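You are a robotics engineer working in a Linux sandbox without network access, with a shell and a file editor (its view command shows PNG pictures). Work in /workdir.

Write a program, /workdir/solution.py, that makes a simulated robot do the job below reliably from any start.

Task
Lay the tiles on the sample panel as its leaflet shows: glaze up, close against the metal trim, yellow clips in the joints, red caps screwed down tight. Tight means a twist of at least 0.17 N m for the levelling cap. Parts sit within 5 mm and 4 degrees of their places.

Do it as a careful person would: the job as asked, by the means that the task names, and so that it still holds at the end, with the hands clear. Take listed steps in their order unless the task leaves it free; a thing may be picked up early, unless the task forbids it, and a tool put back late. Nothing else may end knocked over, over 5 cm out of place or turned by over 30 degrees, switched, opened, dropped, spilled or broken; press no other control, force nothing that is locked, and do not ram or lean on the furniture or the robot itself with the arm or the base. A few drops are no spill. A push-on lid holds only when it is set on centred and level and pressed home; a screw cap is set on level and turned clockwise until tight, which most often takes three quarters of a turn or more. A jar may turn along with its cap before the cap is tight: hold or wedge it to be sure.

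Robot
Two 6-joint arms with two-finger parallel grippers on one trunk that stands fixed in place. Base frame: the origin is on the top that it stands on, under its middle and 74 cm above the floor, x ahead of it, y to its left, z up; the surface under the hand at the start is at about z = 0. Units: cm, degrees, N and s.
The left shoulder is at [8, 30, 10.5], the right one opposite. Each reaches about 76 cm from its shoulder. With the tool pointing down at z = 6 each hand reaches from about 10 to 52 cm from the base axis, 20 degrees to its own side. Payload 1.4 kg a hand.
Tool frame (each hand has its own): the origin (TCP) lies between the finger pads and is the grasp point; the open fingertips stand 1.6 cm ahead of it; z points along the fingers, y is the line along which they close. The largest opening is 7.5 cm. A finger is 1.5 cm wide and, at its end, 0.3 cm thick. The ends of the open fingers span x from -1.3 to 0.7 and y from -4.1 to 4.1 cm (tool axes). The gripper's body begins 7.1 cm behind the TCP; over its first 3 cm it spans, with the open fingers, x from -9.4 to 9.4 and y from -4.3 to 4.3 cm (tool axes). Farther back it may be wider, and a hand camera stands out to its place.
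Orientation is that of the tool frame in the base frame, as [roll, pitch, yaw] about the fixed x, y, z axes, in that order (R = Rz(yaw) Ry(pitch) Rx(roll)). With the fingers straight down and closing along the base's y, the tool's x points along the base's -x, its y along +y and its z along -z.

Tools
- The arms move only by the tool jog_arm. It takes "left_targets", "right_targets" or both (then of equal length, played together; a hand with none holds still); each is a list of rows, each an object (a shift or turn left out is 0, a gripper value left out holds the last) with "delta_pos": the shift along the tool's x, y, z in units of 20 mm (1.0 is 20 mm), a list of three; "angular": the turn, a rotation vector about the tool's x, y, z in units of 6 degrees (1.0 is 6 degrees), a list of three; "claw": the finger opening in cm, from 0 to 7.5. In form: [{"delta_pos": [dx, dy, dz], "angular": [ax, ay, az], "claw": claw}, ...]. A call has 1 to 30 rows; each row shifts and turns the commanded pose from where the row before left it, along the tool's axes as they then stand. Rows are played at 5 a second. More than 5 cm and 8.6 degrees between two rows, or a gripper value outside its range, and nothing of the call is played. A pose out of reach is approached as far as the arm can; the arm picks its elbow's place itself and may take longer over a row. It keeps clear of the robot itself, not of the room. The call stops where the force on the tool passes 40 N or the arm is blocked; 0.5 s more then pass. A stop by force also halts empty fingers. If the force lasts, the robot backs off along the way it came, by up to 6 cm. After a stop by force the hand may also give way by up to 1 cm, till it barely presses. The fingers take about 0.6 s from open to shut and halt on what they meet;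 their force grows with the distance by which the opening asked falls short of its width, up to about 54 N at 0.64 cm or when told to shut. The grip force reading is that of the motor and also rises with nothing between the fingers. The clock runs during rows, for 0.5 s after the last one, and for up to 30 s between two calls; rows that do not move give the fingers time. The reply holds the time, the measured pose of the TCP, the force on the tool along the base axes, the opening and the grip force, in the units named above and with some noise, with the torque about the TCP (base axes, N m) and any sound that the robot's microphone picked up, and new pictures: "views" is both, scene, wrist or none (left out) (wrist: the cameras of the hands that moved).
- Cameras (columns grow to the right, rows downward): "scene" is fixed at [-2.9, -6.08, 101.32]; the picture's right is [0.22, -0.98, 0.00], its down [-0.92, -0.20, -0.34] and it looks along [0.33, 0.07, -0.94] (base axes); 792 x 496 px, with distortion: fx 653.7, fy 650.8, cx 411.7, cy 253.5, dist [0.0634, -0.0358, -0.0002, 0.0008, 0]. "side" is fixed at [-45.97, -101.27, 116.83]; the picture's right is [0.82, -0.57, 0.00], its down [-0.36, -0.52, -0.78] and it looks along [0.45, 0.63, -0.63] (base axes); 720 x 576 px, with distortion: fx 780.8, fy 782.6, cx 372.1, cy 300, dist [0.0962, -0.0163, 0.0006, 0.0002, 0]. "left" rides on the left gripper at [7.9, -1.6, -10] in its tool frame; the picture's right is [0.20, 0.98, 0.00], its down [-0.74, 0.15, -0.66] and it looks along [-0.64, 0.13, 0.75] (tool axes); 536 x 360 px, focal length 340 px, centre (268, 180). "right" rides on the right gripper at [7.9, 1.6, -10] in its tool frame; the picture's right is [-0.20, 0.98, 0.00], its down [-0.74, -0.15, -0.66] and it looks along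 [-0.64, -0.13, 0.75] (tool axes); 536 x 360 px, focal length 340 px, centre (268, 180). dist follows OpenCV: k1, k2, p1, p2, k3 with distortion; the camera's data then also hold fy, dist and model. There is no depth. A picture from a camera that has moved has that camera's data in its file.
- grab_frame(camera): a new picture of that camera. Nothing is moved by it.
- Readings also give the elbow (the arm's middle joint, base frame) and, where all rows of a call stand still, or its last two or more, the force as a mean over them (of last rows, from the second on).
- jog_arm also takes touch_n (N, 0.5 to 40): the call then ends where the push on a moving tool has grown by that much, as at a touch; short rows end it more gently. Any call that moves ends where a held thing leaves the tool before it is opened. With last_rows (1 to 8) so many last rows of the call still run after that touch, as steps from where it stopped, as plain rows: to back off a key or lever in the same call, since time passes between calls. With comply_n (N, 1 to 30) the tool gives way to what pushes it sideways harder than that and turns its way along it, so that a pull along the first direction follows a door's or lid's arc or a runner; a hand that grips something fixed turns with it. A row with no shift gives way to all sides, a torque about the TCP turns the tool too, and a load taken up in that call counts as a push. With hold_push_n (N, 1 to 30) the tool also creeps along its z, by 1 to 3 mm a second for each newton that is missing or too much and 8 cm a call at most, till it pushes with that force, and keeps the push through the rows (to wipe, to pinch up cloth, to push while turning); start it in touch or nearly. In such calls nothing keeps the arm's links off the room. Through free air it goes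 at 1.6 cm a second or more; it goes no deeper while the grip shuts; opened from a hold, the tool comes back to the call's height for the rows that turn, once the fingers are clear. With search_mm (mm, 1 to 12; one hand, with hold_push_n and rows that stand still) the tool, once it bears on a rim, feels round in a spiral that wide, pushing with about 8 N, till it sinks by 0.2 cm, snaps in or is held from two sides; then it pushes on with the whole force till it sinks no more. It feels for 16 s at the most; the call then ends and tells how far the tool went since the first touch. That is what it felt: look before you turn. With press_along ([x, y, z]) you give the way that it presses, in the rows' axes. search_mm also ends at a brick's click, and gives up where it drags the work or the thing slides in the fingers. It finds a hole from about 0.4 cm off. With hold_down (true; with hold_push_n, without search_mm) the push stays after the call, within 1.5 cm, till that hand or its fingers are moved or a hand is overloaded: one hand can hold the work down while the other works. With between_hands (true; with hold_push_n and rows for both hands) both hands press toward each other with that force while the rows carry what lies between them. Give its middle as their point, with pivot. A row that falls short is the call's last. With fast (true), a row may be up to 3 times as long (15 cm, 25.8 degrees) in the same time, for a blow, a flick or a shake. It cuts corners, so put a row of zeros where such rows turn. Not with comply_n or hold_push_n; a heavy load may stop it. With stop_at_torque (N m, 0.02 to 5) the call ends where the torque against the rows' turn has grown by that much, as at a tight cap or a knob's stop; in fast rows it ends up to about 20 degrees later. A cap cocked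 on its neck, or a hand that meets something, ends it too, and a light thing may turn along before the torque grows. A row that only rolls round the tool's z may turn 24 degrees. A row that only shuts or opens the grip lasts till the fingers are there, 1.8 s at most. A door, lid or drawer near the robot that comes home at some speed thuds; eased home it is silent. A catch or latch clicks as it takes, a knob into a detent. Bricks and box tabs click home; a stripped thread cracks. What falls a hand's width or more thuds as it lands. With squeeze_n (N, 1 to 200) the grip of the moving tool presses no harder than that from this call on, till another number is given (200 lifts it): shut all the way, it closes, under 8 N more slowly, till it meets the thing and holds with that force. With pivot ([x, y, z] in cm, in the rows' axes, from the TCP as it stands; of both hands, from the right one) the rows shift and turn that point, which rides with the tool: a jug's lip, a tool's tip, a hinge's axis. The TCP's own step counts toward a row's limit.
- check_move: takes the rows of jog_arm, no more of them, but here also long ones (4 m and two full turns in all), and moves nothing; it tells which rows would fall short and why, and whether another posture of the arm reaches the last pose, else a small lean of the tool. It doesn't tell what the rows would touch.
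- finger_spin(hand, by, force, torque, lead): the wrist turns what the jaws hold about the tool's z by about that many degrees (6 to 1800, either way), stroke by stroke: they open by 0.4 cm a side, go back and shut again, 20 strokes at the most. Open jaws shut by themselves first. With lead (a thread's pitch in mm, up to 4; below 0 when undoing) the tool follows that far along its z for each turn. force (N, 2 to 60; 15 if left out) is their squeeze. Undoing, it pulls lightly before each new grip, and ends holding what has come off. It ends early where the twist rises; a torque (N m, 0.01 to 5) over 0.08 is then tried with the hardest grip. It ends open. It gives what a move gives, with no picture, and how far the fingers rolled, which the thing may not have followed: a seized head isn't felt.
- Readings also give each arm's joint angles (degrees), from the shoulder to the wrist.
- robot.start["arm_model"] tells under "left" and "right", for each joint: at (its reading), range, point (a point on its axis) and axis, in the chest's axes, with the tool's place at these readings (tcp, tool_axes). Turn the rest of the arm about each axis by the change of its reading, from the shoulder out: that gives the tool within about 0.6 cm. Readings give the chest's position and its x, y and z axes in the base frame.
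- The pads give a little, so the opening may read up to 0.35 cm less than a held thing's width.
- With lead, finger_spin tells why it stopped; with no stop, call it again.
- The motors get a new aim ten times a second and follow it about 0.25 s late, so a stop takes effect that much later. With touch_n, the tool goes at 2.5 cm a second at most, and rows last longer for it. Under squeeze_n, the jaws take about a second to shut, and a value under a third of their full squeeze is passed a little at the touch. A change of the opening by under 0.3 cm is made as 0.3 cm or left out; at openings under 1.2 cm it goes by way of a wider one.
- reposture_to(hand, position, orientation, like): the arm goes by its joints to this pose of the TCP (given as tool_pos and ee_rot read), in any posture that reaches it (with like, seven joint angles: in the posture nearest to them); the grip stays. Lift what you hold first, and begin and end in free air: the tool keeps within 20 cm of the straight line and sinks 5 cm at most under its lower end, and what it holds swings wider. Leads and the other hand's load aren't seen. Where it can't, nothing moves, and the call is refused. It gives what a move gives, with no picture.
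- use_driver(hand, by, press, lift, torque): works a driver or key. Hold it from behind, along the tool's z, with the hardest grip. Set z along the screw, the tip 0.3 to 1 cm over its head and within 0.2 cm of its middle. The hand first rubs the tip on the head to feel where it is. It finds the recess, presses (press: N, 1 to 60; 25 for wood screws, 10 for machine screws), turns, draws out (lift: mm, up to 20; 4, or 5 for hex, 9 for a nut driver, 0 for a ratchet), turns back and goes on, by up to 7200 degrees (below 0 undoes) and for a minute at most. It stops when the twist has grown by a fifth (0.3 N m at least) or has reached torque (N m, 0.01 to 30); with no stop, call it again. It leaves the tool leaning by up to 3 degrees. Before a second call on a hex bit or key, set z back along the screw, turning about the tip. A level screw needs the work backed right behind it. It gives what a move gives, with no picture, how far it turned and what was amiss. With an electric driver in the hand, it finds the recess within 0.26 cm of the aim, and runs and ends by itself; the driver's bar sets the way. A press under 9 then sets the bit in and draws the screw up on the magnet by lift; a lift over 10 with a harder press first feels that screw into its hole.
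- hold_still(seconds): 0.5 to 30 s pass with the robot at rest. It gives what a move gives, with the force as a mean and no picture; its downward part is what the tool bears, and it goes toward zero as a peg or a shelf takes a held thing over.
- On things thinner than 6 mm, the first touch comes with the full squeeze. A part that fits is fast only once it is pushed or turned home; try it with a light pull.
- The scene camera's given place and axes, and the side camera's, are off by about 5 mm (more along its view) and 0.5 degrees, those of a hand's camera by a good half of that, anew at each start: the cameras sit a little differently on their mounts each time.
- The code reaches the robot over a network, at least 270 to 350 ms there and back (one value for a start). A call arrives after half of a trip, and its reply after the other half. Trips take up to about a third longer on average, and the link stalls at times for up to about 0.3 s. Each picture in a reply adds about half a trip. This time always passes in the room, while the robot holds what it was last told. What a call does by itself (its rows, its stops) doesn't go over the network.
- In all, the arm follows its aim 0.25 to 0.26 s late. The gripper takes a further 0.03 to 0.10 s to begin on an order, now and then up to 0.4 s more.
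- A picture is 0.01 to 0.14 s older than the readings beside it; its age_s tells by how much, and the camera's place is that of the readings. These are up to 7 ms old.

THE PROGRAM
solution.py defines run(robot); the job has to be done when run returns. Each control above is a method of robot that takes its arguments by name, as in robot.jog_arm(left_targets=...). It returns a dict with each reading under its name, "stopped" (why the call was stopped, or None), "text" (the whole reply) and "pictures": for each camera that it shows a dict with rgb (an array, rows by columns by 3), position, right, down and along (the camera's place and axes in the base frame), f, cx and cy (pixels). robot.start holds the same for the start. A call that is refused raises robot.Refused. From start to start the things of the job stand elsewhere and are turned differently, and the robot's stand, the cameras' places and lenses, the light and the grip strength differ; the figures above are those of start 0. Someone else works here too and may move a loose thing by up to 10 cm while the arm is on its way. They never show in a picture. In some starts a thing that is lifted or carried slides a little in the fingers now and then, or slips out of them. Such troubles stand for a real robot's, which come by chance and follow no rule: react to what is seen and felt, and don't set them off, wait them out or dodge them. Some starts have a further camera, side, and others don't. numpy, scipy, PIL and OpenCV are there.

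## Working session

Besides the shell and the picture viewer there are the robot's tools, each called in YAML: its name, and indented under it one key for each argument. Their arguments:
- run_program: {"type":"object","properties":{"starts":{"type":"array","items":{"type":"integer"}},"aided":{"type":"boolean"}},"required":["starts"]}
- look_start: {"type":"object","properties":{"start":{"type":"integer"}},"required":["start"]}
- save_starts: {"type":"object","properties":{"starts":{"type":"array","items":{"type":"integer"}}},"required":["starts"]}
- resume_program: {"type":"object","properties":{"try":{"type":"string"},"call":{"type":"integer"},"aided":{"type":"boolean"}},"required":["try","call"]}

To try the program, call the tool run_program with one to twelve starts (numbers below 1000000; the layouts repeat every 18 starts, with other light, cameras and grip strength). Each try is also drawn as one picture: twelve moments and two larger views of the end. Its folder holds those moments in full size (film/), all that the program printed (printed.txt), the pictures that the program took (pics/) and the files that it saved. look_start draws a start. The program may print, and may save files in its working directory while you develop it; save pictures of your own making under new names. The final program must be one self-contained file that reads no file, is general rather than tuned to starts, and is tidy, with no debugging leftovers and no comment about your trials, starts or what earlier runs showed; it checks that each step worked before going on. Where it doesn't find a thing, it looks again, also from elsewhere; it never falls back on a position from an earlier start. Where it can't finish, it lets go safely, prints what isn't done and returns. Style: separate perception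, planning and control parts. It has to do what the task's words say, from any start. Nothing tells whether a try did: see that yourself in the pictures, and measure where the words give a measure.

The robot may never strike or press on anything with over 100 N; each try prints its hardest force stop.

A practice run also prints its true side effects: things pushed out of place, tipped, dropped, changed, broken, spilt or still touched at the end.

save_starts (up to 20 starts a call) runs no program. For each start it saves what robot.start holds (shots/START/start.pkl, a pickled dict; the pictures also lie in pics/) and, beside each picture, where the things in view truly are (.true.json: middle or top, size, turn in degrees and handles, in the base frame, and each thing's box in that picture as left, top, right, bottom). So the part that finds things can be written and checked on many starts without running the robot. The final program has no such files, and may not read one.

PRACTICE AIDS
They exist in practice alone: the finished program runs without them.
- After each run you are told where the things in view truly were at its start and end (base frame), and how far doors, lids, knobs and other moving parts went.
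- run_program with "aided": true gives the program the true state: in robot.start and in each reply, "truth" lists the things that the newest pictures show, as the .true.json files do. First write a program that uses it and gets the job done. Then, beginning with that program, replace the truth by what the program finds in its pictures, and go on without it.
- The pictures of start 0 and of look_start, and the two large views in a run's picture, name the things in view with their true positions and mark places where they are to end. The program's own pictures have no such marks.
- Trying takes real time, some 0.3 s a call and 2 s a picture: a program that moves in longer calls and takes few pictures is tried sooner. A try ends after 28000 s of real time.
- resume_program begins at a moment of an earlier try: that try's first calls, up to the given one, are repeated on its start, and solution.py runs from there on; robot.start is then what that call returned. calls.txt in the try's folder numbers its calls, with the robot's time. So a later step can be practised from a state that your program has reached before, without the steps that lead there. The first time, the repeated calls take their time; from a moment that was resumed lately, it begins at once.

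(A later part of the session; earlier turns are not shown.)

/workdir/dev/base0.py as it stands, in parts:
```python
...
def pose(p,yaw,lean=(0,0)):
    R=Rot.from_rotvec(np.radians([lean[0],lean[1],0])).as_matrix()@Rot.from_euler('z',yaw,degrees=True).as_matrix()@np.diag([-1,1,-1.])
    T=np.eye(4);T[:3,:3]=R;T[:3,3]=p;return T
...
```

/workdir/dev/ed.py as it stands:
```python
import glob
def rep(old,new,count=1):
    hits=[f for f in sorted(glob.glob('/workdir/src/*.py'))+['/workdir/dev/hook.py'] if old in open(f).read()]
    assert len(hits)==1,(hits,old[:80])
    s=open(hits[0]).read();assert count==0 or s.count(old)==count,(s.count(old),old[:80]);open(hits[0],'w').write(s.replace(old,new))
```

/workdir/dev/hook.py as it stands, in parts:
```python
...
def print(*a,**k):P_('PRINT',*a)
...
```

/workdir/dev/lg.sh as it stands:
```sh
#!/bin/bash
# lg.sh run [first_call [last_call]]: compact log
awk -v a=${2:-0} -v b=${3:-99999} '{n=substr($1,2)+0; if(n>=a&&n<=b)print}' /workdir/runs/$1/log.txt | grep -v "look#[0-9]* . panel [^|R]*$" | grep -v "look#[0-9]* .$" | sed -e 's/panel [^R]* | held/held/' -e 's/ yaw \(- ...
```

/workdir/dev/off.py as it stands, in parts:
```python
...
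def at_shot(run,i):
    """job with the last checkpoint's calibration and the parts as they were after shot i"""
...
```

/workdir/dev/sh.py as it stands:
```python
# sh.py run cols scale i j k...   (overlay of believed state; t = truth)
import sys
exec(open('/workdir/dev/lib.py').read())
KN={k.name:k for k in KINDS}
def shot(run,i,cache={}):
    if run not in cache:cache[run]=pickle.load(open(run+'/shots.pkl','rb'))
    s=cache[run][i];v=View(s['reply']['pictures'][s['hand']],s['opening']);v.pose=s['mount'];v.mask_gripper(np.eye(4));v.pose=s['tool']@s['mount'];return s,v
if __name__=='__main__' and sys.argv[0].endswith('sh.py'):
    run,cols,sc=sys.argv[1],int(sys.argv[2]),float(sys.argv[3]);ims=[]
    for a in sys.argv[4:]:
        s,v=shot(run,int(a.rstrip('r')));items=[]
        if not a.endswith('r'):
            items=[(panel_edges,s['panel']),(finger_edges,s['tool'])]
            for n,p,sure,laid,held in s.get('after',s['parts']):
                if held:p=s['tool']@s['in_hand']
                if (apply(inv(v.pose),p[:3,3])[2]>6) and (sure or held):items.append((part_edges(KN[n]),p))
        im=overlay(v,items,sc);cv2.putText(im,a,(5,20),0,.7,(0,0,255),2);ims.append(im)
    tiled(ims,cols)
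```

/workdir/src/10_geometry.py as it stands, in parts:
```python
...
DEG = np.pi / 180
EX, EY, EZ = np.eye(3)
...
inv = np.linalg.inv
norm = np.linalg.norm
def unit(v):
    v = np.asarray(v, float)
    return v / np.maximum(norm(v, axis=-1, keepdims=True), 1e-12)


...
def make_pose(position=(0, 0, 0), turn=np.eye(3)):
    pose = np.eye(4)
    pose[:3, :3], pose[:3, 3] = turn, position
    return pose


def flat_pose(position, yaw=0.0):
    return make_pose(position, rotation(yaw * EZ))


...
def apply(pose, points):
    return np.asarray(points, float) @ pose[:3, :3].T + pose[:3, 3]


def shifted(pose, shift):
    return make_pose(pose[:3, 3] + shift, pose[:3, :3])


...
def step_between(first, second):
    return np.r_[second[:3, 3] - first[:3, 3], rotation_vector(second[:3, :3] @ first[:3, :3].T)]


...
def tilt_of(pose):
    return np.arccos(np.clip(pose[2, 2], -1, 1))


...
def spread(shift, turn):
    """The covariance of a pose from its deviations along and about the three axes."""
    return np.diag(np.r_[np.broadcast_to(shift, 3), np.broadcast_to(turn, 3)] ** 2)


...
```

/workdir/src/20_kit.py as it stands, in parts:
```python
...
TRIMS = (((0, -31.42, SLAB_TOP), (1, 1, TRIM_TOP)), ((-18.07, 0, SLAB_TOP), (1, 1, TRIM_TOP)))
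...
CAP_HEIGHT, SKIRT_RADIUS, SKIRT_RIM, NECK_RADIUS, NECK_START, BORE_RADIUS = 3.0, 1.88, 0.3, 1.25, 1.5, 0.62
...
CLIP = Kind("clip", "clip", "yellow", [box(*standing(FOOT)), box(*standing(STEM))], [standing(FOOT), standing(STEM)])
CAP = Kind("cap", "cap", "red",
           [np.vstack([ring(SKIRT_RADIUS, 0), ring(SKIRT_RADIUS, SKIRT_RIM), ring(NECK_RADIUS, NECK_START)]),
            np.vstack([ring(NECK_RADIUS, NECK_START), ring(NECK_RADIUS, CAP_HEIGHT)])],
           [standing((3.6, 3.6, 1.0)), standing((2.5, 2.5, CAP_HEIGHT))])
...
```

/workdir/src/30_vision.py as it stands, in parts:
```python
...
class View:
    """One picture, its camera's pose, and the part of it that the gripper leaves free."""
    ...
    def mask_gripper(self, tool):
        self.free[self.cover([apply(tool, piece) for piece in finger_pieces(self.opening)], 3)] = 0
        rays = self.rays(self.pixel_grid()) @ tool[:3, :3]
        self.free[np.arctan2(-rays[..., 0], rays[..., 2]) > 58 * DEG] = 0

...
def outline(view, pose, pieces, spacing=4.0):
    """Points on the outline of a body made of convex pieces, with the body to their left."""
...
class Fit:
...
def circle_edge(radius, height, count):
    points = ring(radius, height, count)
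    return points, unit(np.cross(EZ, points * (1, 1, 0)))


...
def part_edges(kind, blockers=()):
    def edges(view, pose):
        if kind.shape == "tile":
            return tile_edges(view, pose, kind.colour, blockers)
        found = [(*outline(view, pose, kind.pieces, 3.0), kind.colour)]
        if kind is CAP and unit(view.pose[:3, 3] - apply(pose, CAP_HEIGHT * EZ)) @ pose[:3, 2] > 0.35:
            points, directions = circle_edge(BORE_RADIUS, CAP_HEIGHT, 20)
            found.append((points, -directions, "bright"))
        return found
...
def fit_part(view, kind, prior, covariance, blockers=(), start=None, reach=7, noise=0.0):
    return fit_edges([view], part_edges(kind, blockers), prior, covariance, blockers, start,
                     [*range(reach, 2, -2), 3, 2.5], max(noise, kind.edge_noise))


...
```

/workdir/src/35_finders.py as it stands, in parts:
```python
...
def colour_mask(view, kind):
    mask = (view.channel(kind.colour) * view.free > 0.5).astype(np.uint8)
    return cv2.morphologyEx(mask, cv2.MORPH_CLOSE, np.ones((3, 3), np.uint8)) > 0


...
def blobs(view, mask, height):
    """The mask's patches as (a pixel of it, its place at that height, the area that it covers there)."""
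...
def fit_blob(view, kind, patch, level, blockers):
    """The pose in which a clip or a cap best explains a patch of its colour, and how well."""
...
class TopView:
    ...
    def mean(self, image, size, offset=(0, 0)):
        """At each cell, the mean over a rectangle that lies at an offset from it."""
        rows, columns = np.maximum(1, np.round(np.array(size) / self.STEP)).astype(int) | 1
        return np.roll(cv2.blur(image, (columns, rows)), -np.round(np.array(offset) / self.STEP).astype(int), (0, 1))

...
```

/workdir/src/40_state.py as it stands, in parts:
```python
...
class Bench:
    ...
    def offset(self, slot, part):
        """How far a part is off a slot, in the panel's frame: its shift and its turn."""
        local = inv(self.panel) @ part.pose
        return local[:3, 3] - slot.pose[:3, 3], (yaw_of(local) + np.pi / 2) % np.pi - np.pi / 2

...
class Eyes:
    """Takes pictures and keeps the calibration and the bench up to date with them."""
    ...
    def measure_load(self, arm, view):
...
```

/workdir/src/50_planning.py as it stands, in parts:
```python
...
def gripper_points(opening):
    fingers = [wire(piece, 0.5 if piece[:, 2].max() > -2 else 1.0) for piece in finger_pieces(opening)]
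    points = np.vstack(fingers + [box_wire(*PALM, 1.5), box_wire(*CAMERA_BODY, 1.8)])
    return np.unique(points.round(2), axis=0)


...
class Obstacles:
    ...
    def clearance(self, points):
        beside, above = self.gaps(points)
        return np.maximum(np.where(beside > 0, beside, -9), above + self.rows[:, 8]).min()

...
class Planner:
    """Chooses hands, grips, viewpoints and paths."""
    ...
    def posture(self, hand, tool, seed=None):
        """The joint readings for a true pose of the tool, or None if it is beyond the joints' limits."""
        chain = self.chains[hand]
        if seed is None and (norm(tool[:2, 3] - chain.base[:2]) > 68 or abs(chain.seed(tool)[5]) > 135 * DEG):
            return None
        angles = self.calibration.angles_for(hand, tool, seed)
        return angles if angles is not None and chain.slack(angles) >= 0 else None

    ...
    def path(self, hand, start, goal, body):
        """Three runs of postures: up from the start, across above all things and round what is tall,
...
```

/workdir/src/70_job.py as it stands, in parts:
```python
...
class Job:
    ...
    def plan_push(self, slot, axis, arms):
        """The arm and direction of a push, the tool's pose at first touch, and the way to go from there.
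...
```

```bash
cd /workdir && cat dev/lib.py | head -30; cat dev/t_loc.py; cat > dev/t_hcap.py <<'E'
import sys,glob
exec(open('/workdir/dev/sh.py').read().split("if __name__")[0])
import types
rows=[]
for run in sorted(glob.glob('/workdir/runs/02[46]_*')):
    S=pickle.load(open(run+'/shots.pkl','rb'));prev=None
    for i,s in enumerate(S):
        if s['load']!='cap':prev=None;continue
        v=View(s['reply']['pictures'][s['hand']],s['opening']);v.pose=s['mount'];v.mask_gripper(np.eye(4))
        if prev is None:first=ih=s['in_hand0']
        else:ih=prev
        arm=types.SimpleNamespace(load=types.SimpleNamespace(kind=CAP),in_hand=ih)
        try:Eyes.measure_load(Eyes,arm,v)
        except Setback:print('LOST',run,i);continue
        th=s['reply']['truth'];th=th.get('things') if isinstance(th,dict) else th
        pn=[t for t in th if 'panel' in t['name']]
        if prev is not None and pn:
            tp=flat_pose((*pn[0]['centre'][:2],0),(pn[0]['yaw']+90)*DEG)@make_pose((8.6,15.3,0))
            def err(ih):
                g=apply(inv(s['panel'])@s['tool']@ih,(0,0,1.5));L=[apply(inv(tp),t['centre']) for t in th if 'cap' in t['name']];return min((g-l for l in L),key=norm)
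            rows.append(np.r_[err(arm.in_hand),step_between(first,arm.in_hand)[3:5]/DEG,v.load_fit.share,err(s['in_hand']),step_between(first,s['in_hand'])[4]/DEG])
            if '-v' in sys.argv or norm(rows[-1][:3])>.33:print(run[-10:],i,rows[-1].round(2))
        prev=arm.in_hand
rows=np.array(rows);print(len(rows),'mean',rows.mean(0).round(2),'\nsd',rows.std(0).round(2),'\nmin share',rows[:,5].min())
E
cd dev && python t_hcap.py
```

```text
import glob,pickle,json,os
for _f in sorted(glob.glob('/workdir/src/*.py')): exec(compile(open(_f).read(),_f,'exec'))
np.set_printoptions(precision=2,suppress=True,linewidth=200)
def pics(run):
    L=pickle.load(open(run+'/log.pkl','rb'))
    return L[0][2],[(h,c,r,r['pictures'][h]) for h,c,r in L if h!='start' and h in r.get('pictures',{})]
def overlay(view,items,sc=2,crop=None,flip=True):
    im=cv2.resize(np.clip(view.rgb[...,::-1],0,255).astype(np.uint8),None,fx=sc,fy=sc,interpolation=cv2.INTER_CUBIC)
    m=cv2.resize(view.free,None,fx=sc,fy=sc)<.5;im[m,0]=np.minimum(im[m,0].astype(int)+30,255)
    for edges,pose in items:
        for P,D,cue in edges(view,pose):
            for a in view.project(apply(pose,P)):
                if 0<a[0]<536 and 0<a[1]<360 and view.free[int(a[1]),int(a[0])]:cv2.circle(im,tuple(((a*sc-.5)*16).astype(int)),12,(255,255,0),-1,cv2.LINE_AA,4)
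    if crop is not None:
        c=view.project(crop[0])*sc;im=cv2.getRectSubPix(im,(int(crop[1]*sc),int(crop[1]*sc)),(float(c[0]),float(c[1])))
    return np.ascontiguousarray(im[::-1,::-1]) if flip else im
def tiled(ims,cols,f='/workdir/dev/m.png'):
    ims=list(ims)
    while len(ims)%cols: ims.append(np.zeros_like(ims[0]))
    cv2.imwrite(f,np.vstack([np.hstack(ims[i:i+cols]) for i in range(0,len(ims),cols)]))
def matches(view,edges,pose,blockers=(),sc=2,reach=3,crop=None):
    """model points: green = agree, red = disagree/not found; small dot at the found edge"""
    im=cv2.resize(np.clip(view.rgb[...,::-1],0,255).astype(np.uint8),None,fx=sc,fy=sc,interpolation=cv2.INTER_CUBIC)
    dot=lambda a,c,r:cv2.circle(im,tuple(((a*sc-.5)*16).astype(int)),r,c,-1,cv2.LINE_AA,4)
    for P,D,cue in edges(view,pose):
        W=apply(pose,P);k=view.shows(W)&~hidden(view.pose[:3,3],W,blockers)
        if not k.any():continue
        seen,found,px,n=find_edges(view,W[k],D[k]@pose[:3,:3].T,cue,reach)
        for a,s_,f,p in zip(view.project(W[k]),seen,found,px):
            if not s_:continue
exec(open('/workdir/dev/sh.py').read().split("if __name__")[0])
import glob,re
rows=[]
for run in sorted(glob.glob('/workdir/runs/%s_*'%sys.argv[1])):
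    last=None
    for l in open(run+'/log.txt'):
        m=re.search(r'look#(\d+)',l)
        if m:last=int(m[1])
        m=re.search(r'locate (clip|cap) .* (\d+)/(\d+) d .*true \[([^\]]*)\] (yaw )?(-?\d+)( tilt (\d+))?',l)
        if not m:continue
        s,v=shot(run,last);kind=KN[m[1]];tr=np.array(m[4].split(),float)
        cand=[(i,p) for i,(n,p,su,laid,h) in enumerate(s['after']) if n==kind.name and laid]
        i,p=min(cand,key=lambda c:norm(apply(inv(s['panel']),c[1][:3,3])[:2]-tr[:2]))
        bl=[(s['panel'],*t) for t in TRIMS]+[(q,lo-.04,hi+.04) for j,(n,q,su,laid,h) in enumerate(s['after']) if j!=i and laid for lo,hi in KN[n].boxes]
        z=.02 if kind is CLIP else .6
        a=fit_part(v,kind,p,spread((.4,.3,z),np.array([.1,.1,5])*DEG),bl,reach=5)
        b=fit_part(v,kind,p,spread((.4,.3,max(z,.15)),np.array([4,4,5])*DEG),bl,reach=7)
        rows.append((m[1],run[-2:],last,int(m[2])/int(m[3]),a.share,b.share,b.merit-a.merit,tilt_of(b.pose)/DEG,int(m[8] or 0)))
for k in('clip','cap'):
    R=[r for r in rows if r[0]==k];A=np.array([r[3:] for r in R if r[8]<3]);print(k,len(R),'pct5/50/95',np.percentile(A,[2,50,98],axis=0).round(2).tolist())
    for r in R:
        if r[3]<.62 or r[8]>=3 or r[7]>3.5:print(r[:3],np.round(r[3:],2))
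26_start21 83 [ 0.65  0.08 -0.69  1.98  9.95  0.67  0.65  0.08 -0.69  9.95]
26_start33 100 [ 0.78 -0.25 -0.68  2.32 10.46  0.56  0.78 -0.25 -0.68 10.46]
53 mean [ 0.06  0.04 -0.01  0.19  1.34  0.76  0.06  0.04 -0.01  1.34] 
sd [0.16 0.1  0.17 0.76 2.46 0.1  0.16 0.1  0.17 2.46] 
min share 0.5443037974683544
```

```bash
cd /workdir && python - <<'E'
import sys
sys.path.insert(0,'/workdir/dev')
from ed import rep
rep('''        found = [(*outline(view, pose, kind.pieces, 3.0), kind.colour)]
        if kind is CAP and unit(view.pose[:3, 3] - apply(pose, CAP_HEIGHT * EZ)) @ pose[:3, 2] > 0.35:
            points, directions = circle_edge(BORE_RADIUS, CAP_HEIGHT, 20)
            found.append((points, -directions, "bright"))
        return found
''','''        points, directions = outline(view, pose, kind.pieces, 3.0)
        if kind is CLIP or unit(view.pose[:3, 3] - apply(pose, CAP_HEIGHT * EZ)) @ pose[:3, 2] < 0.35:
            return [(points, directions, kind.colour)]
        top, (bore, around) = points[:, 2] > CAP_HEIGHT - 0.01, circle_edge(BORE_RADIUS, CAP_HEIGHT, 20)
        return [(points[~top], directions[~top], "red"), (points[top], directions[top], "any"), (bore, -around, "bright")]
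''')
rep('''def part_edges(kind, blockers=()):
''','''def part_edges(kind, blockers=()):
    """A part's edges. The flat top of a cap does not look red in the hand's shadow."""
''')
E
cd dev && python t_hcap.py; grep -n "part_edges" ../src/35_finders.py
```

```text
53 mean [ 0.05  0.04 -0.02  0.23  1.34  0.86  0.06  0.04 -0.01  1.34] 
sd [0.08 0.09 0.08 0.58 1.31 0.07 0.16 0.1  0.17 2.46] 
min share 0.6746987951807228
```

```bash
cd /workdir && python - <<'E'
import sys
sys.path.insert(0,'/workdir/dev')
from ed import rep
rep('''"cap": spread((0.4, 0.12, 0.2), np.array([2.5, 5, 1]) * DEG)}''','''"cap": spread((0.4, 0.12, 0.2), np.array([1.5, 2.5, 1]) * DEG)}''')
E
cd dev && python t_hcap.py; cat off.py; cat ../src/35_finders.py | sed -n '/def silhouette/,$p'
```

```text
53 mean [ 0.05  0.05 -0.02  0.23  1.21  0.86  0.06  0.04 -0.01  1.34] 
sd [0.08 0.08 0.08 0.52 1.16 0.08 0.16 0.1  0.17 2.46] 
min share 0.6428571428571429
# offline job from a checkpoint
exec(open('/workdir/dev/lib.py').read())
RESUME=None
exec(open('/workdir/dev/hook.py').read())
def offline(ck):
    global RESUME
    RESUME=base64.b64encode(zlib.compress(open(ck,'rb').read())).decode()
    return make_job(types.SimpleNamespace(start={}))
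print=_print
def at_shot(run,i):
    """job with the last checkpoint's calibration and the parts as they were after shot i"""
    import glob
    s=pickle.load(open('/workdir/runs/%s/shots.pkl'%run,'rb'))[i]
    ck=[f for f in sorted(glob.glob('/workdir/runs/%s/ck_*.pkl'%run)) if int(f[-7:-4])<=s['call']][-1]
    job=offline(ck);b=job.bench;b.calibration.state[Calibration.PANEL]=s['panel'][0,3],s['panel'][1,3],yaw_of(s['panel'])
    b.parts=[]
    for sl in job.slots:sl.part=None
    for n,p,su,laid,h in s['after']:
        q=Part({k.name:k for k in KINDS}[n],p,su);q.held=h;b.parts.append(q)
        if laid:
            sl=min((x for x in job.slots if x.kind is q.kind),key=lambda x:norm((b.panel@x.pose-p)[:3,3]));sl.part,q.slot=q,sl
        if h:a=job.arms[s['hand']];a.load,a.in_hand=q,s['in_hand']
    job.link.take_in(s['reply'])
    return job,s
def silhouette(view, kind, pose, margin=0):
    return view.cover([apply(pose, piece) for piece in kind.pieces], margin) & (view.free > 0)


def overlap(first, second):
    return (first & second).sum() / max((first | second).sum(), 1)


def centre_of(mask):
    moments = cv2.moments(mask.astype(np.uint8), True)
    return np.array([moments["m10"], moments["m01"]]) / max(moments["m00"], 1) + 0.5


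def blobs(view, mask, height):
    """The mask's patches as (a pixel of it, its place at that height, the area that it covers there)."""
    count, labels, stats, centres = cv2.connectedComponentsWithStats(mask.astype(np.uint8))
    for label in np.flatnonzero(stats[:, cv2.CC_STAT_AREA] >= 30):
        if label:
            place = view.on_level(centres[label] + 0.5, height)
            depth = (place - view.pose[:3, 3]) @ view.pose[:3, 2]
            slant = depth / norm(place - view.pose[:3, 3])
            area = stats[label, cv2.CC_STAT_AREA] * (depth / view.focal[0]) ** 2 * slant
            yield labels == label, place, area


def fit_blob(view, kind, patch, level, blockers):
    """The pose in which a clip or a cap best explains a patch of its colour, and how well."""
    height = level + kind.middle[2]
    middle = view.on_level(centre_of(patch), height)
    piece = view.around(middle, 4.2)
    if piece is None:
        return None, 0.0
    left, top = np.round(view.centre - piece.centre).astype(int)
    patch = patch[top:, left:][:piece.free.shape[0], :piece.free.shape[1]]
    guesses = []
    for turn in resting_turns(kind):
        pose = resting_pose(kind, turn, middle, level)
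        for _ in range(2):
            shape = silhouette(piece, kind, pose)
            if shape.any():
                pose = shifted(pose, middle - piece.on_level(centre_of(shape), height))
        guesses.append((overlap(silhouette(piece, kind, pose), patch), pose))
    guesses.sort(key=lambda guess: -guess[0])
    fits = [fit_part(piece, kind, pose, spread((1, 1, 0.6), 15 * DEG), blockers, reach=9) for _, pose in guesses[:6]]
    scores = [overlap(silhouette(piece, kind, fit.pose), patch) + 0.3 * fit.share for fit in fits]
    return fits[int(np.argmax(scores))], max(scores) / 1.3


class TopView:
    """A level plane of the bench as the scene camera sees it, drawn from straight above."""

    STEP, SIZE, MIDDLE = 0.25, 560, np.array([30.0, 5.0])

    def __init__(self, view, height):
        cells = np.moveaxis(np.indices((self.SIZE, self.SIZE)), 0, -1)
        self.places = self.MIDDLE + (cells - (self.SIZE - 1) / 2) * self.STEP
        self.pixels = view.project(np.dstack([self.places, np.full(cells.shape[:2], height)]))
        self.height = height

    def mean(self, image, size, offset=(0, 0)):
        """At each cell, the mean over a rectangle that lies at an offset from it."""
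        rows, columns = np.maximum(1, np.round(np.array(size) / self.STEP)).astype(int) | 1
        return np.roll(cv2.blur(image, (columns, rows)), -np.round(np.array(offset) / self.STEP).astype(int), (0, 1))

    def best(self, images, score, yaws):
        """For each cell the best score over the yaws, and that yaw. score takes the images,
        turned so that a thing with the yaw lies along their axes."""
        flat = [sample(image, self.pixels) for image in images]
        middle, size = ((self.SIZE - 1) / 2,) * 2, (self.SIZE,) * 2
        scores = []
        for yaw in yaws:
            turn = cv2.getRotationMatrix2D(middle, -yaw / DEG, 1)
            turned = score(*(cv2.warpAffine(image, turn, size) for image in flat))
            scores.append(cv2.warpAffine(turned, turn, size, flags=cv2.INTER_LINEAR | cv2.WARP_INVERSE_MAP))
        return np.max(scores, 0), np.asarray(yaws)[np.argmax(scores, 0)]

    def sides(self, image, free, size, limits):
        """For a rectangle at each cell, how much the image rises inward across each of its four sides."""
        rises = []
        for axis in (0, 1):
            rise = np.clip(np.roll(image, 2, axis) - np.roll(image, -2, axis), -limits[1], limits[1])
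            rise *= np.roll(free, 2, axis) * np.roll(free, -2, axis) > 0.99
            length = np.roll((0, 0.9 * size[1 - axis]), axis)
            for sign in (1, -1):
                offset = np.roll((sign * size[axis] / 2, 0), axis)
                rises.append(self.mean(np.clip(sign * rise, *limits), length, offset))
        return np.array(rises)

    def pose_at(self, score, yaws, level):
        cell = np.unravel_index(score.argmax(), score.shape)
        return flat_pose(np.r_[self.places[cell], level], yaws[cell]), score[cell]


def find_panel(view):
    """The panel's pose in the scene picture: a grey, ribbed rectangle on the wooden board."""
    top, size = TopView(view, SLAB_TOP), (PANEL_HIGH - PANEL_LOW)[:2]

    def score(grey, light, free):
        slopes = [np.minimum(np.abs(np.roll(light, 1, axis) - light), 0.08) * (free > 0.99) for axis in (0, 1)]
        return top.sides(grey, free, size, (-0.1, 0.3)).mean(0) + 6 * top.mean(slopes[1] - slopes[0], size - 2)

    images = view.log[..., 2] - view.log[..., 0], view.channel("bright"), view.free
    middle, quality = top.pose_at(*top.best(images, score, np.arange(-40, 40.1, 1.25) * DEG), 0.0)
    return middle @ make_pose(-PANEL_MIDDLE * (1, 1, 0)), quality


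def find_tiles(view, kind, allowed):
    """Poses of this colour's tiles in the scene picture, best first. allowed tells where to look."""
    top = TopView(view, RACK_TOP + TILE[2])
    tint = view.channel("green")

    def score(colour, green, free):
        rises = top.sides(colour, free, TILE, (-0.1, 0.35))
        inside = top.mean(green, 0.7 * TILE[:2])
        return (rises.min(0) + rises.mean(0)) / 2 * ((inside > 0.12) == (kind is GREEN))

    scores, yaws = top.best((view.channel(kind.colour), tint, view.free), score, np.arange(-90, 90, 3) * DEG)
    scores *= allowed(top.places)
    while True:
        pose, quality = top.pose_at(scores, yaws, RACK_TOP)
        if quality < 0.17:
            return
        yield pose
        scores *= (np.abs((top.places - pose[:2, 3]) @ pose[:2, :2]) > (3.5, 9)).any(2)
```

```bash
cd /workdir/dev && cat > t_cap2.py <<'E'
import sys,glob,re
exec(open('/workdir/dev/sh.py').read().split("if __name__")[0])
new_edges=part_edges
def old_edges(kind, blockers=()):
    def edges(view, pose):
        found = [(*outline(view, pose, kind.pieces, 3.0), kind.colour)]
        if kind is CAP and unit(view.pose[:3, 3] - apply(pose, CAP_HEIGHT * EZ)) @ pose[:3, 2] > 0.35:
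            points, directions = circle_edge(BORE_RADIUS, CAP_HEIGHT, 20)
            found.append((points, -directions, "bright"))
        return found
    return edges
rows={'locate':[],'measure':[],'detect':[]}
for run in sorted(glob.glob('/workdir/runs/026_*')):
    last=None
    for l in open(run+'/log.txt'):
        m=re.search(r'look#(\d+)',l)
        if m:last=int(m[1])
        m=re.search(r'(locate|measure|detect) cap .*est-true \[([^\]]*)\] true \[([^\]]*)\] (yaw )?(-?\d+)( tilt (\d+))?',l)
        if not m:continue
        s,v=shot(run,last);tr=np.array(m[3].split(),float);o=[]
        cand=[(i,p) for i,(n,p,su,laid,h) in enumerate(s['after']) if n=='cap']
        i,p=min(cand,key=lambda c:norm(apply(inv(s['panel'])@c[1],(0,0,1.5))-tr))
        bl=[(s['panel'],*t) for t in TRIMS]+[(q,lo-.04,hi+.04) for j,(n,q,su,laid,h) in enumerate(s['after']) if j!=i and laid for lo,hi in KN[n].boxes]
        for part_edges in (old_edges,new_edges):
            if m[1]=='locate':f=fit_part(v,CAP,shifted(p,np.array([0,0,.2])),spread((.2,.2,.6),np.array([.1,.1,5])*DEG),bl,reach=5,noise=1.9);q=f.share
            elif m[1]=='measure':f=fit_part(v,CAP,p,spread((.5,.5,.3),np.array([3,3,5])*DEG),bl);q=f.share
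            else:
                w=apply(s['panel'],tr);B=[b for b in blobs(v,colour_mask(v,CAP),tr[2]) if b[2]>1.5]
                patch=min(B,key=lambda b:norm(b[1]-w))[0];f,q=fit_blob(v,CAP,patch,tr[2]-1.5,bl)
            o+=[*(apply(inv(s['panel'])@f.pose,(0,0,1.5))-tr),tilt_of(f.pose)/DEG-int(m[7] or 0),q]
        rows[m[1]].append(o)
for k,r in rows.items():
    r=np.array(r);print(k,len(r));print(' med',np.median(r,0).round(2));print(' sd ',r.std(0).round(2));print(' min',r.min(0).round(2));print(' max',r.max(0).round(2))
E
python t_cap2.py
```

```text
locate 96
 med [0.03 0.   0.11 0.   0.79 0.03 0.   0.11 0.   0.79]
 sd  [0.06 0.06 0.06 0.1  0.05 0.06 0.06 0.06 0.1  0.04]
 min [-0.12 -0.25 -0.09 -0.99  0.54 -0.13 -0.25 -0.07 -0.99  0.66]
 max [0.18 0.2  0.24 0.01 0.88 0.18 0.2  0.24 0.01 0.87]
measure 51
 med [-0.06  0.04  0.18  0.55  0.89 -0.06  0.04  0.18  0.65  0.88]
 sd  [0.42 1.07 0.18 0.36 0.13 0.43 1.09 0.18 0.37 0.11]
 min [-0.4  -7.52 -0.07 -0.43  0.06 -0.4  -7.7  -0.07 -0.45  0.17]
 max [2.85 1.27 0.59 1.43 0.98 2.9  1.27 0.59 1.43 0.99]
detect 57
 med [-0.04  0.02  0.09  0.68  0.91 -0.03  0.02  0.09  0.66  0.91]
 sd  [0.11 0.12 0.14 0.75 0.03 0.11 0.12 0.14 0.85 0.03]
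 min [-0.23 -0.36 -0.16 -1.32  0.82 -0.22 -0.35 -0.16 -1.05  0.82]
 max [0.46 0.34 0.55 2.89 0.94 0.45 0.35 0.49 3.85 0.95]
```

```bash
cd /workdir/dev && grep -n "look#" ../runs/026_start22/log.txt | tail -2 | cut -c1-100; cat > t.py <<'E'
exec(open('off.py').read())
S=pickle.load(open('/workdir/runs/026_start22/shots.pkl','rb'))
job,s=at_shot('026_start22',len(S)-1)
b=job.bench;pl=job.planner
for sl in job.slots:
    if sl.part:print(sl,b.offset(sl,sl.part))
sl=job.slots[6]
rc=Planner.reach_cost
def reach(self,hand,tools,opening,obs,clear=.3):
    print(hand,[round(float(obs.clearance(apply(t,gripper_points(0.0)))),2) for t in tools],[self.posture(hand,t) is not None for t in tools]);return rc(self,hand,tools,opening,obs,clear)
Planner.reach_cost=reach
try:job.plan_push(sl,0,job.arms.values())
except Setback as e:print(e)
E
python t.py
```

```text
115:[236 435] look#53 l panel 201/210 corr [0.08 0.08 -0.01 0.01 0.08 -0.09]
118:[242 447] look#54 l panel 207/215 corr [-0.02 0.03 0.04 0.06 -0.03 0.01]
green tile of row 1, left (array([-0.01,  0.03,  0.  ]), np.float64(-0.006431220260834536))
white tile of row 1, right (array([0.04, 0.21, 0.  ]), np.float64(0.004904858049283423))
clip of row 1, left (array([ 0.11, -0.03,  0.  ]), np.float64(0.01221739957973833))
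clip of row 1, right (array([ 0.01, -0.02,  0.  ]), np.float64(0.004806281262284884))
white tile of row 2, left (array([-0.12, -0.05,  0.  ]), np.float64(-0.003434027895032443))
green tile of row 2, right (array([0.04, 0.14, 0.  ]), np.float64(0.0016427164397203597))
clip of row 2, left (array([ 0.27, -0.04,  0.  ]), np.float64(-0.00446062282484494))
left [2.35, 0.46, 0.26] [True, True, True]
left [2.35, 0.43, 0.23] [False, False, False]
left [2.36, 0.4, 0.2] [False, False, False]
left [2.36, 0.37, 0.17] [False, False, False]
left [2.37, 0.34, 0.14] [False, False, False]
left [2.36, 0.42, 0.22] [True, True, True]
left [2.35, 0.46, 0.26] [True, True, True]
left [2.35, 0.43, 0.23] [True, True, True]
left [2.36, 0.4, 0.2] [True, True, True]
left [2.36, 0.37, 0.17] [True, True, True]
left [2.37, 0.34, 0.14] [True, True, True]
left [2.36, 0.42, 0.22] [True, True, True]
right [2.35, 0.46, 0.26] [False, False, False]
right [2.35, 0.43, 0.23] [False, True, True]
right [2.36, 0.4, 0.2] [True, True, True]
right [2.36, 0.37, 0.17] [True, True, True]
right [2.37, 0.34, 0.14] [True, True, True]
right [2.36, 0.42, 0.22] [False, False, False]
right [2.35, 0.46, 0.26] [False, False, False]
right [2.35, 0.43, 0.23] [False, False, False]
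right [2.36, 0.4, 0.2] [False, False, False]
right [2.36, 0.37, 0.17] [False, False, False]
right [2.37, 0.34, 0.14] [False, False, False]
right [2.36, 0.42, 0.22] [False, False, False]
the clip of row 2, left cannot be reached for a push
```

```bash
cd /workdir && for a in "20 56 95" "30 56 120" "29 56 90" "32 56 85" "34 56 85"; do set -- $a; echo "=== $1"; W=175 dev/lg.sh 026_start$1 $2 $3 | grep -v "scan\|locate\|advance"; done
```

```text
=== 20
[58 121] look#14 r | held 64/65 d [-0.08 -0. -0.08 0.37 -0.15 0.1] est-true [0. 0.05 -0.31] true [-1.2 -42.8 2.2] -90
[60 124] look#15 r panel 18/28 REJ corr [0. 0. 0. -0. -0. -0.] | held 64/64 d [-0.01 0.03 -0.05 0.15 0.42 0.15] est-true [-0.04 0.07 -0.25] true [-1.5 -43. 3.4] yaw -90 tilt 1
[62 128] look#16 r held 66/66 d [0.1 -0.01 -0.02 -0.23 -0.48 -0.18] est-true [0.04 -0.06 -0.03] true [-3.8 -24.4 5.5] yaw -90 tilt 1
[72 143] PRINT Setback: the right hand feels nothing in its way.
[72 143] relax lag [-0.1 -0.03 -1.39 -1.49 0.74 0.18] F [-0.3, -2.1, 1.7] load at [-3.32 -19.92 4.16]
[75 146] look#17 r held 59/63 d [0.04 0. -0.02 -0.03 -0.16 -0.02] est-true [-0.01 -0.02 0.02] true [-3.3 -19.9 7.1] yaw -90 tilt 3
[78 154] relax lag [0.05 0.02 -0.27 0.09 0.1 0.22] F [-0.7, -0.3, 0.1] load at [-0.78 -42.57 1.61]
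[81 159] put aside white tile [46.95 -17.85 1.62] tilt 0
[83 164] take white tile right [38.63 -18.63 1.7] lean 16 w 5.0
[85 174] measure white tile True 92/94 d [-0.02 -0.1 -0.03 -0.03 0.07 -0.93] est-true [0.45 -0.73 -0.08] true [-9.3 -42.8 2.2] -90 tilt 0
[90 181] look#19 r | held 63/63 d [-0.11 0.04 0. 0.16 -0.06 0.21] est-true [0.37 -0.52 -0.24] true [-9.3 -42.8 2.2] -90
[92 183] look#20 r | held 61/62 d [-0.03 -0. -0. 0.05 0.2 0.05] est-true [0.51 -0.6 -0.12] true [-9.8 -42.9 3.7] yaw -90 tilt 1
[94 187] look#21 r held 59/62 d [0.1 -0.02 0.02 -0.05 -0.71 -0.2] est-true [-0.01 -0.27 0.06] true [-4. -24. 6.] yaw -90 tilt 1
=== 30
[57 121] look#15 r panel 18/32 REJ corr [0. 0. 0. -0. -0. 0.] | held 60/60 d [-0.08 0.01 -0.02 0.23 0.56 0.27] est-true [-0.17 -0.01 -0.19] true [-1.5 -42.8 3.5] yaw -90 tilt 
[59 125] look#16 r held 61/61 d [0.01 -0.01 -0.01 -0.26 -0.07 -0.06] est-true [0.03 -0.14 0.04] true [-3.9 -24.4 5.3] yaw -90 tilt 1
[69 141] PRINT Setback: the right hand feels nothing in its way.
[69 141] relax lag [-0.13 -0.03 -1.28 -1.03 0.66 -0.12] F [-2.4, -2.5, 1.1] load at [-3.48 -19.81 4.13]
[72 144] look#17 r held 56/62 d [0.07 -0.03 -0.05 0.09 -0.34 0.41] est-true [-0.02 -0.16 0.11] true [-3.5 -19.8 6.9] yaw -90 tilt 3
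[75 152] relax lag [-0.03 -0.09 -0.39 0.08 0.02 0.2] F [1.1, 0.4, 0.7] load at [-1.28 -42.7 1.67]
[78 156] put aside white tile [44.63 -17.1 1.71] tilt 0
[80 162] take white tile right [36.38 -17.38 1.7] lean 16 w 5.0
[82 172] look#18 r panel 33/41 REJ corr [-0.07 0.06 -0.03 0.03 -0.04 -0.09]
[82 172] measure white tile True 90/90 d [0.1 -0.05 -0.07 0.03 0.04 0.64] est-true [-0.17 -0.18 -0.12] true [-9.3 -42.8 2.2] -90 tilt 0
[86 178] look#19 r | held 61/62 d [-0.26 0.02 -0.05 0.28 0.86 0.36] est-true [-0.14 0.13 -0.15] true [-9.4 -42.8 2.2] -90
[88 180] look#20 r | held 62/62 d [-0. -0. -0.02 -0.02 0.14 0.08] est-true [-0.15 0.11 -0.] true [-9.7 -42.9 3.6] yaw -90 tilt 2
[90 185] look#21 r held 59/61 d [-0.19 0.02 0.01 -0.12 -1.08 -0.51] est-true [-0.03 0.3 0.14] true [-3.7 -24.5 5.7] yaw -89 tilt 1
[96 195] feel past 0.27 lag [0.12 0.71 0.14] est-true [-0.06 0.41 0.04] true [-3.7 -22.6 4.3] yaw -91 tilt 2
[98 198] relax lag [0.12 -0.1 0.25 0.26 -0.55 0.16] F [1.1, 1.7, 1.9] load at [-3.75 -22.71 3.57]
[111 219] == checkpoint white tile of row 1, right
[114 230] detect clip [22.98 13.2 0.89] tilt 0 est-true [0.1 0.01 -0.01] true [-22.9 -12.3 2.9] -146
[116 233] detect clip [23.88 25.32 0.91] tilt 0 est-true [0.05 0.03 0.01] true [-21.9 -0.2 2.9] 89
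[118 238] detect clip [17.53 27.44 0.63] tilt 19 est-true [-0.06 0.18 -0.08] true [-28.8 1.8 2.6] yaw -57 tilt 19
[118 238] detect clip [17.23 32.97 0.53] tilt 18 est-true [0.01 0.25 -0.07] true [-29.1 7.2 2.5] yaw -68 tilt 17
[118 238] take clip left [23.88 25.32 0.91] lean -0 w 0.2
[120 245] look#28 l panel 121/187 REJ corr [-0.02 0.02 -0.02 0.03 0.07 0.08]
[120 245] measure clip True 77/89 d [-0.03 -0.14 -0. 0.07 -0.08 -0.1] est-true [0.01 -0.12 0.01] true [-21.9 -0.2 2.9] 89 tilt 0
=== 29
[56 125] look#14 r | held 64/65 d [-0.29 0.03 0.01 0.19 0.29 -0.23] est-true [-0.42 -0.02 -0.14] true [-1.1 -42.8 2.2] -90
[58 128] look#15 r panel 21/33 REJ corr [0. -0. 0. -0. -0. 0.] | held 65/65 d [0.02 -0. -0.03 0.17 0.1 0.04] est-true [-0.35 0.01 -0.02] true [-1.4 -42.8 3.6] yaw -90 tilt 1
[60 133] look#16 r held 62/65 d [-0. -0.01 0.01 0.1 -0.13 -0.19] est-true [-0.05 -0.02 0.05] true [-3.5 -24.4 5.7] yaw -90 tilt 1
[65 142] feel past -0.07 lag [0.09 0.75 0.32] est-true [-0.07 0.06 0.02] true [-3.7 -22.6 4.3] yaw -91 tilt 1
[69 148] PRINT Setback: the white tile of row 1, right does not go down.
[69 148] relax lag [0.12 -0.01 0.18 0.5 -0.04 0.26] F [-0.1, 0.4, -0.2] load at [-3.46 -22.68 4.06]
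[72 151] look#17 r held 54/65 d [0.04 0.05 -0.02 -0.64 -0.64 -0.4] est-true [-0.04 -0.01 0.16] true [-3.8 -22.9 6.4] -90
[75 159] relax lag [-0.11 -0.21 -0.32 0.22 -0.18 -0.17] F [0.7, 0.0, 0.4] load at [-1.08 -42.61 1.77]
[78 164] put aside white tile [46.43 -17.5 1.84] tilt 0
[80 169] take white tile right [38.38 -18.13 1.7] lean 16 w 5.0
[82 179] look#18 r panel 21/24 REJ corr [-0.06 0.02 -0.05 0.02 -0.1 -0.08]
[82 179] measure white tile True 94/94 d [-0.34 0.23 -0.02 -0. 0. 0.34] est-true [-0.2 -0.14 -0.07] true [-9.3 -42.8 2.2] -90 tilt 0
[86 186] look#19 r | held 63/63 d [-0.13 0.03 -0.03 0.17 0.47 0.4] est-true [-0.29 0.07 -0.07] true [-9.3 -42.8 2.2] -90
[88 188] look#20 r | held 63/63 d [-0.02 0. -0.02 -0.03 0.21 0.15] est-true [-0.18 0.15 0.09] true [-9.9 -43. 3.5] yaw -90 tilt 2
[90 193] look#21 r held 58/66 d [-0.28 0.02 0.01 -0.58 -1.06 -0.31] est-true [-0.07 0.33 0.11] true [-3.6 -24.4 5.6] yaw -90 tilt 1
=== 32
[57 125] look#15 r held 63/63 d [-0.02 0. -0.01 0.11 0.2 0.08] est-true [-0. -0.01 -0.07] true [-1.3 -42.8 3.7] yaw -90 tilt 1
[59 129] look#16 r held 63/63 d [0.01 0. 0.01 -0.23 -0.16 -0.1] est-true [0.01 -0.04 0.01] true [-4.1 -24.5 4.7] yaw -90 tilt 2
[61 132] look#17 r held 63/63 d [-0. -0.01 -0. 0.09 0.11 0.] est-true [-0.07 -0.12 0.05] true [-3.9 -24.3 5.1] yaw -90 tilt 2
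[67 142] PRINT Setback: a pose is out of the right arm's reach.
[67 142] relax lag [-0.06 0.04 -0.68 -0.8 0.47 -0.1] F [-1.2, -1.9, -0.6] load at [-3.58 -21.51 4.15]
[70 145] look#18 r held 61/63 d [-0.03 0.02 0. -0.19 0.13 -0.22] est-true [-0.05 -0.03 0.04] true [-3.4 -21.5 7.2] yaw -90 tilt 4
[73 154] relax lag [-0.05 -0.24 -0.42 -0.86 0.57 -0.29] F [-0.5, -0.8, 4.4] load at [-32.34 -34.81 0.38]
[76 158] put aside white tile [13.27 -7.21 0.41] tilt 1
[80 173] measure white tile True 107/111 d [-0.04 0.31 0. 0.17 0.08 -0.15] est-true [0.01 0.15 -0.05] true [-32.5 -35. 0.5] -90 tilt 0
[81 180] take white tile left [28.38 -15.63 1.7] lean 16 w 5.0
[84 188] measure white tile True 95/95 d [-0.33 -0.11 0.35 0.08 -0.03 -0.18] est-true [-0.17 -0.47 0.3] true [-17.4 -42.8 2.2] -90 tilt 0
=== 34
[56 122] look#14 r | held 63/63 d [-0.09 0.02 -0.01 -0.19 -0.34 0.18] est-true [0.03 -0. -0.19] true [-1.2 -42.8 2.2] -90
[58 124] look#15 r | held 64/64 d [-0.04 0.01 -0.02 0.11 0.34 0.12] est-true [-0.05 0. -0.12] true [-1.4 -42.9 3.6] yaw -90 tilt 1
[60 129] look#16 r held 63/63 d [0.05 -0.01 -0. -0.15 -0.07 -0.04] est-true [-0.03 -0.2 0.17] true [-3.9 -24.3 4.8] yaw -90 tilt 2
[66 139] PRINT Setback: a pose is out of the right arm's reach.
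[66 139] relax lag [-0.36 -0.22 -1.29 -1.81 1.43 0.12] F [-0.3, -0.2, 2.0] load at [-3.2 -20.51 4.25]
[69 143] look#17 r held 57/63 d [-0.02 -0.01 -0. 0.03 0.01 0.07] est-true [0.05 -0.11 0.12] true [-3.2 -20.5 6.4] yaw -90 tilt 5
[72 151] relax lag [-0.24 -0.31 -0.6 -1.04 1.05 -0.36] F [0.5, 0.1, -0.1] load at [-1.07 -42.79 1.56]
[75 156] put aside white tile [45.2 -18.67 1.63] tilt 1
[77 162] take white tile right [45.38 -18.63 1.7] lean 16 w 5.0
[79 172] look#18 r panel 40/64 REJ corr [0.02 0.08 0.04 -0.03 -0.03 -0.11]
[79 172] measure white tile True 92/92 d [-0.24 -0.02 -0.14 0.04 0.04 0.31] est-true [-0.16 -0.34 -0.19] true [-1. -42.3 2.2] -90 tilt 0
[84 179] look#19 r | held 71/71 d [-0.32 0.01 -0.04 0.13 0.01 -0.09] est-true [-0.07 -0.1 -0.26] true [-1.1 -42.3 2.2] -90
```

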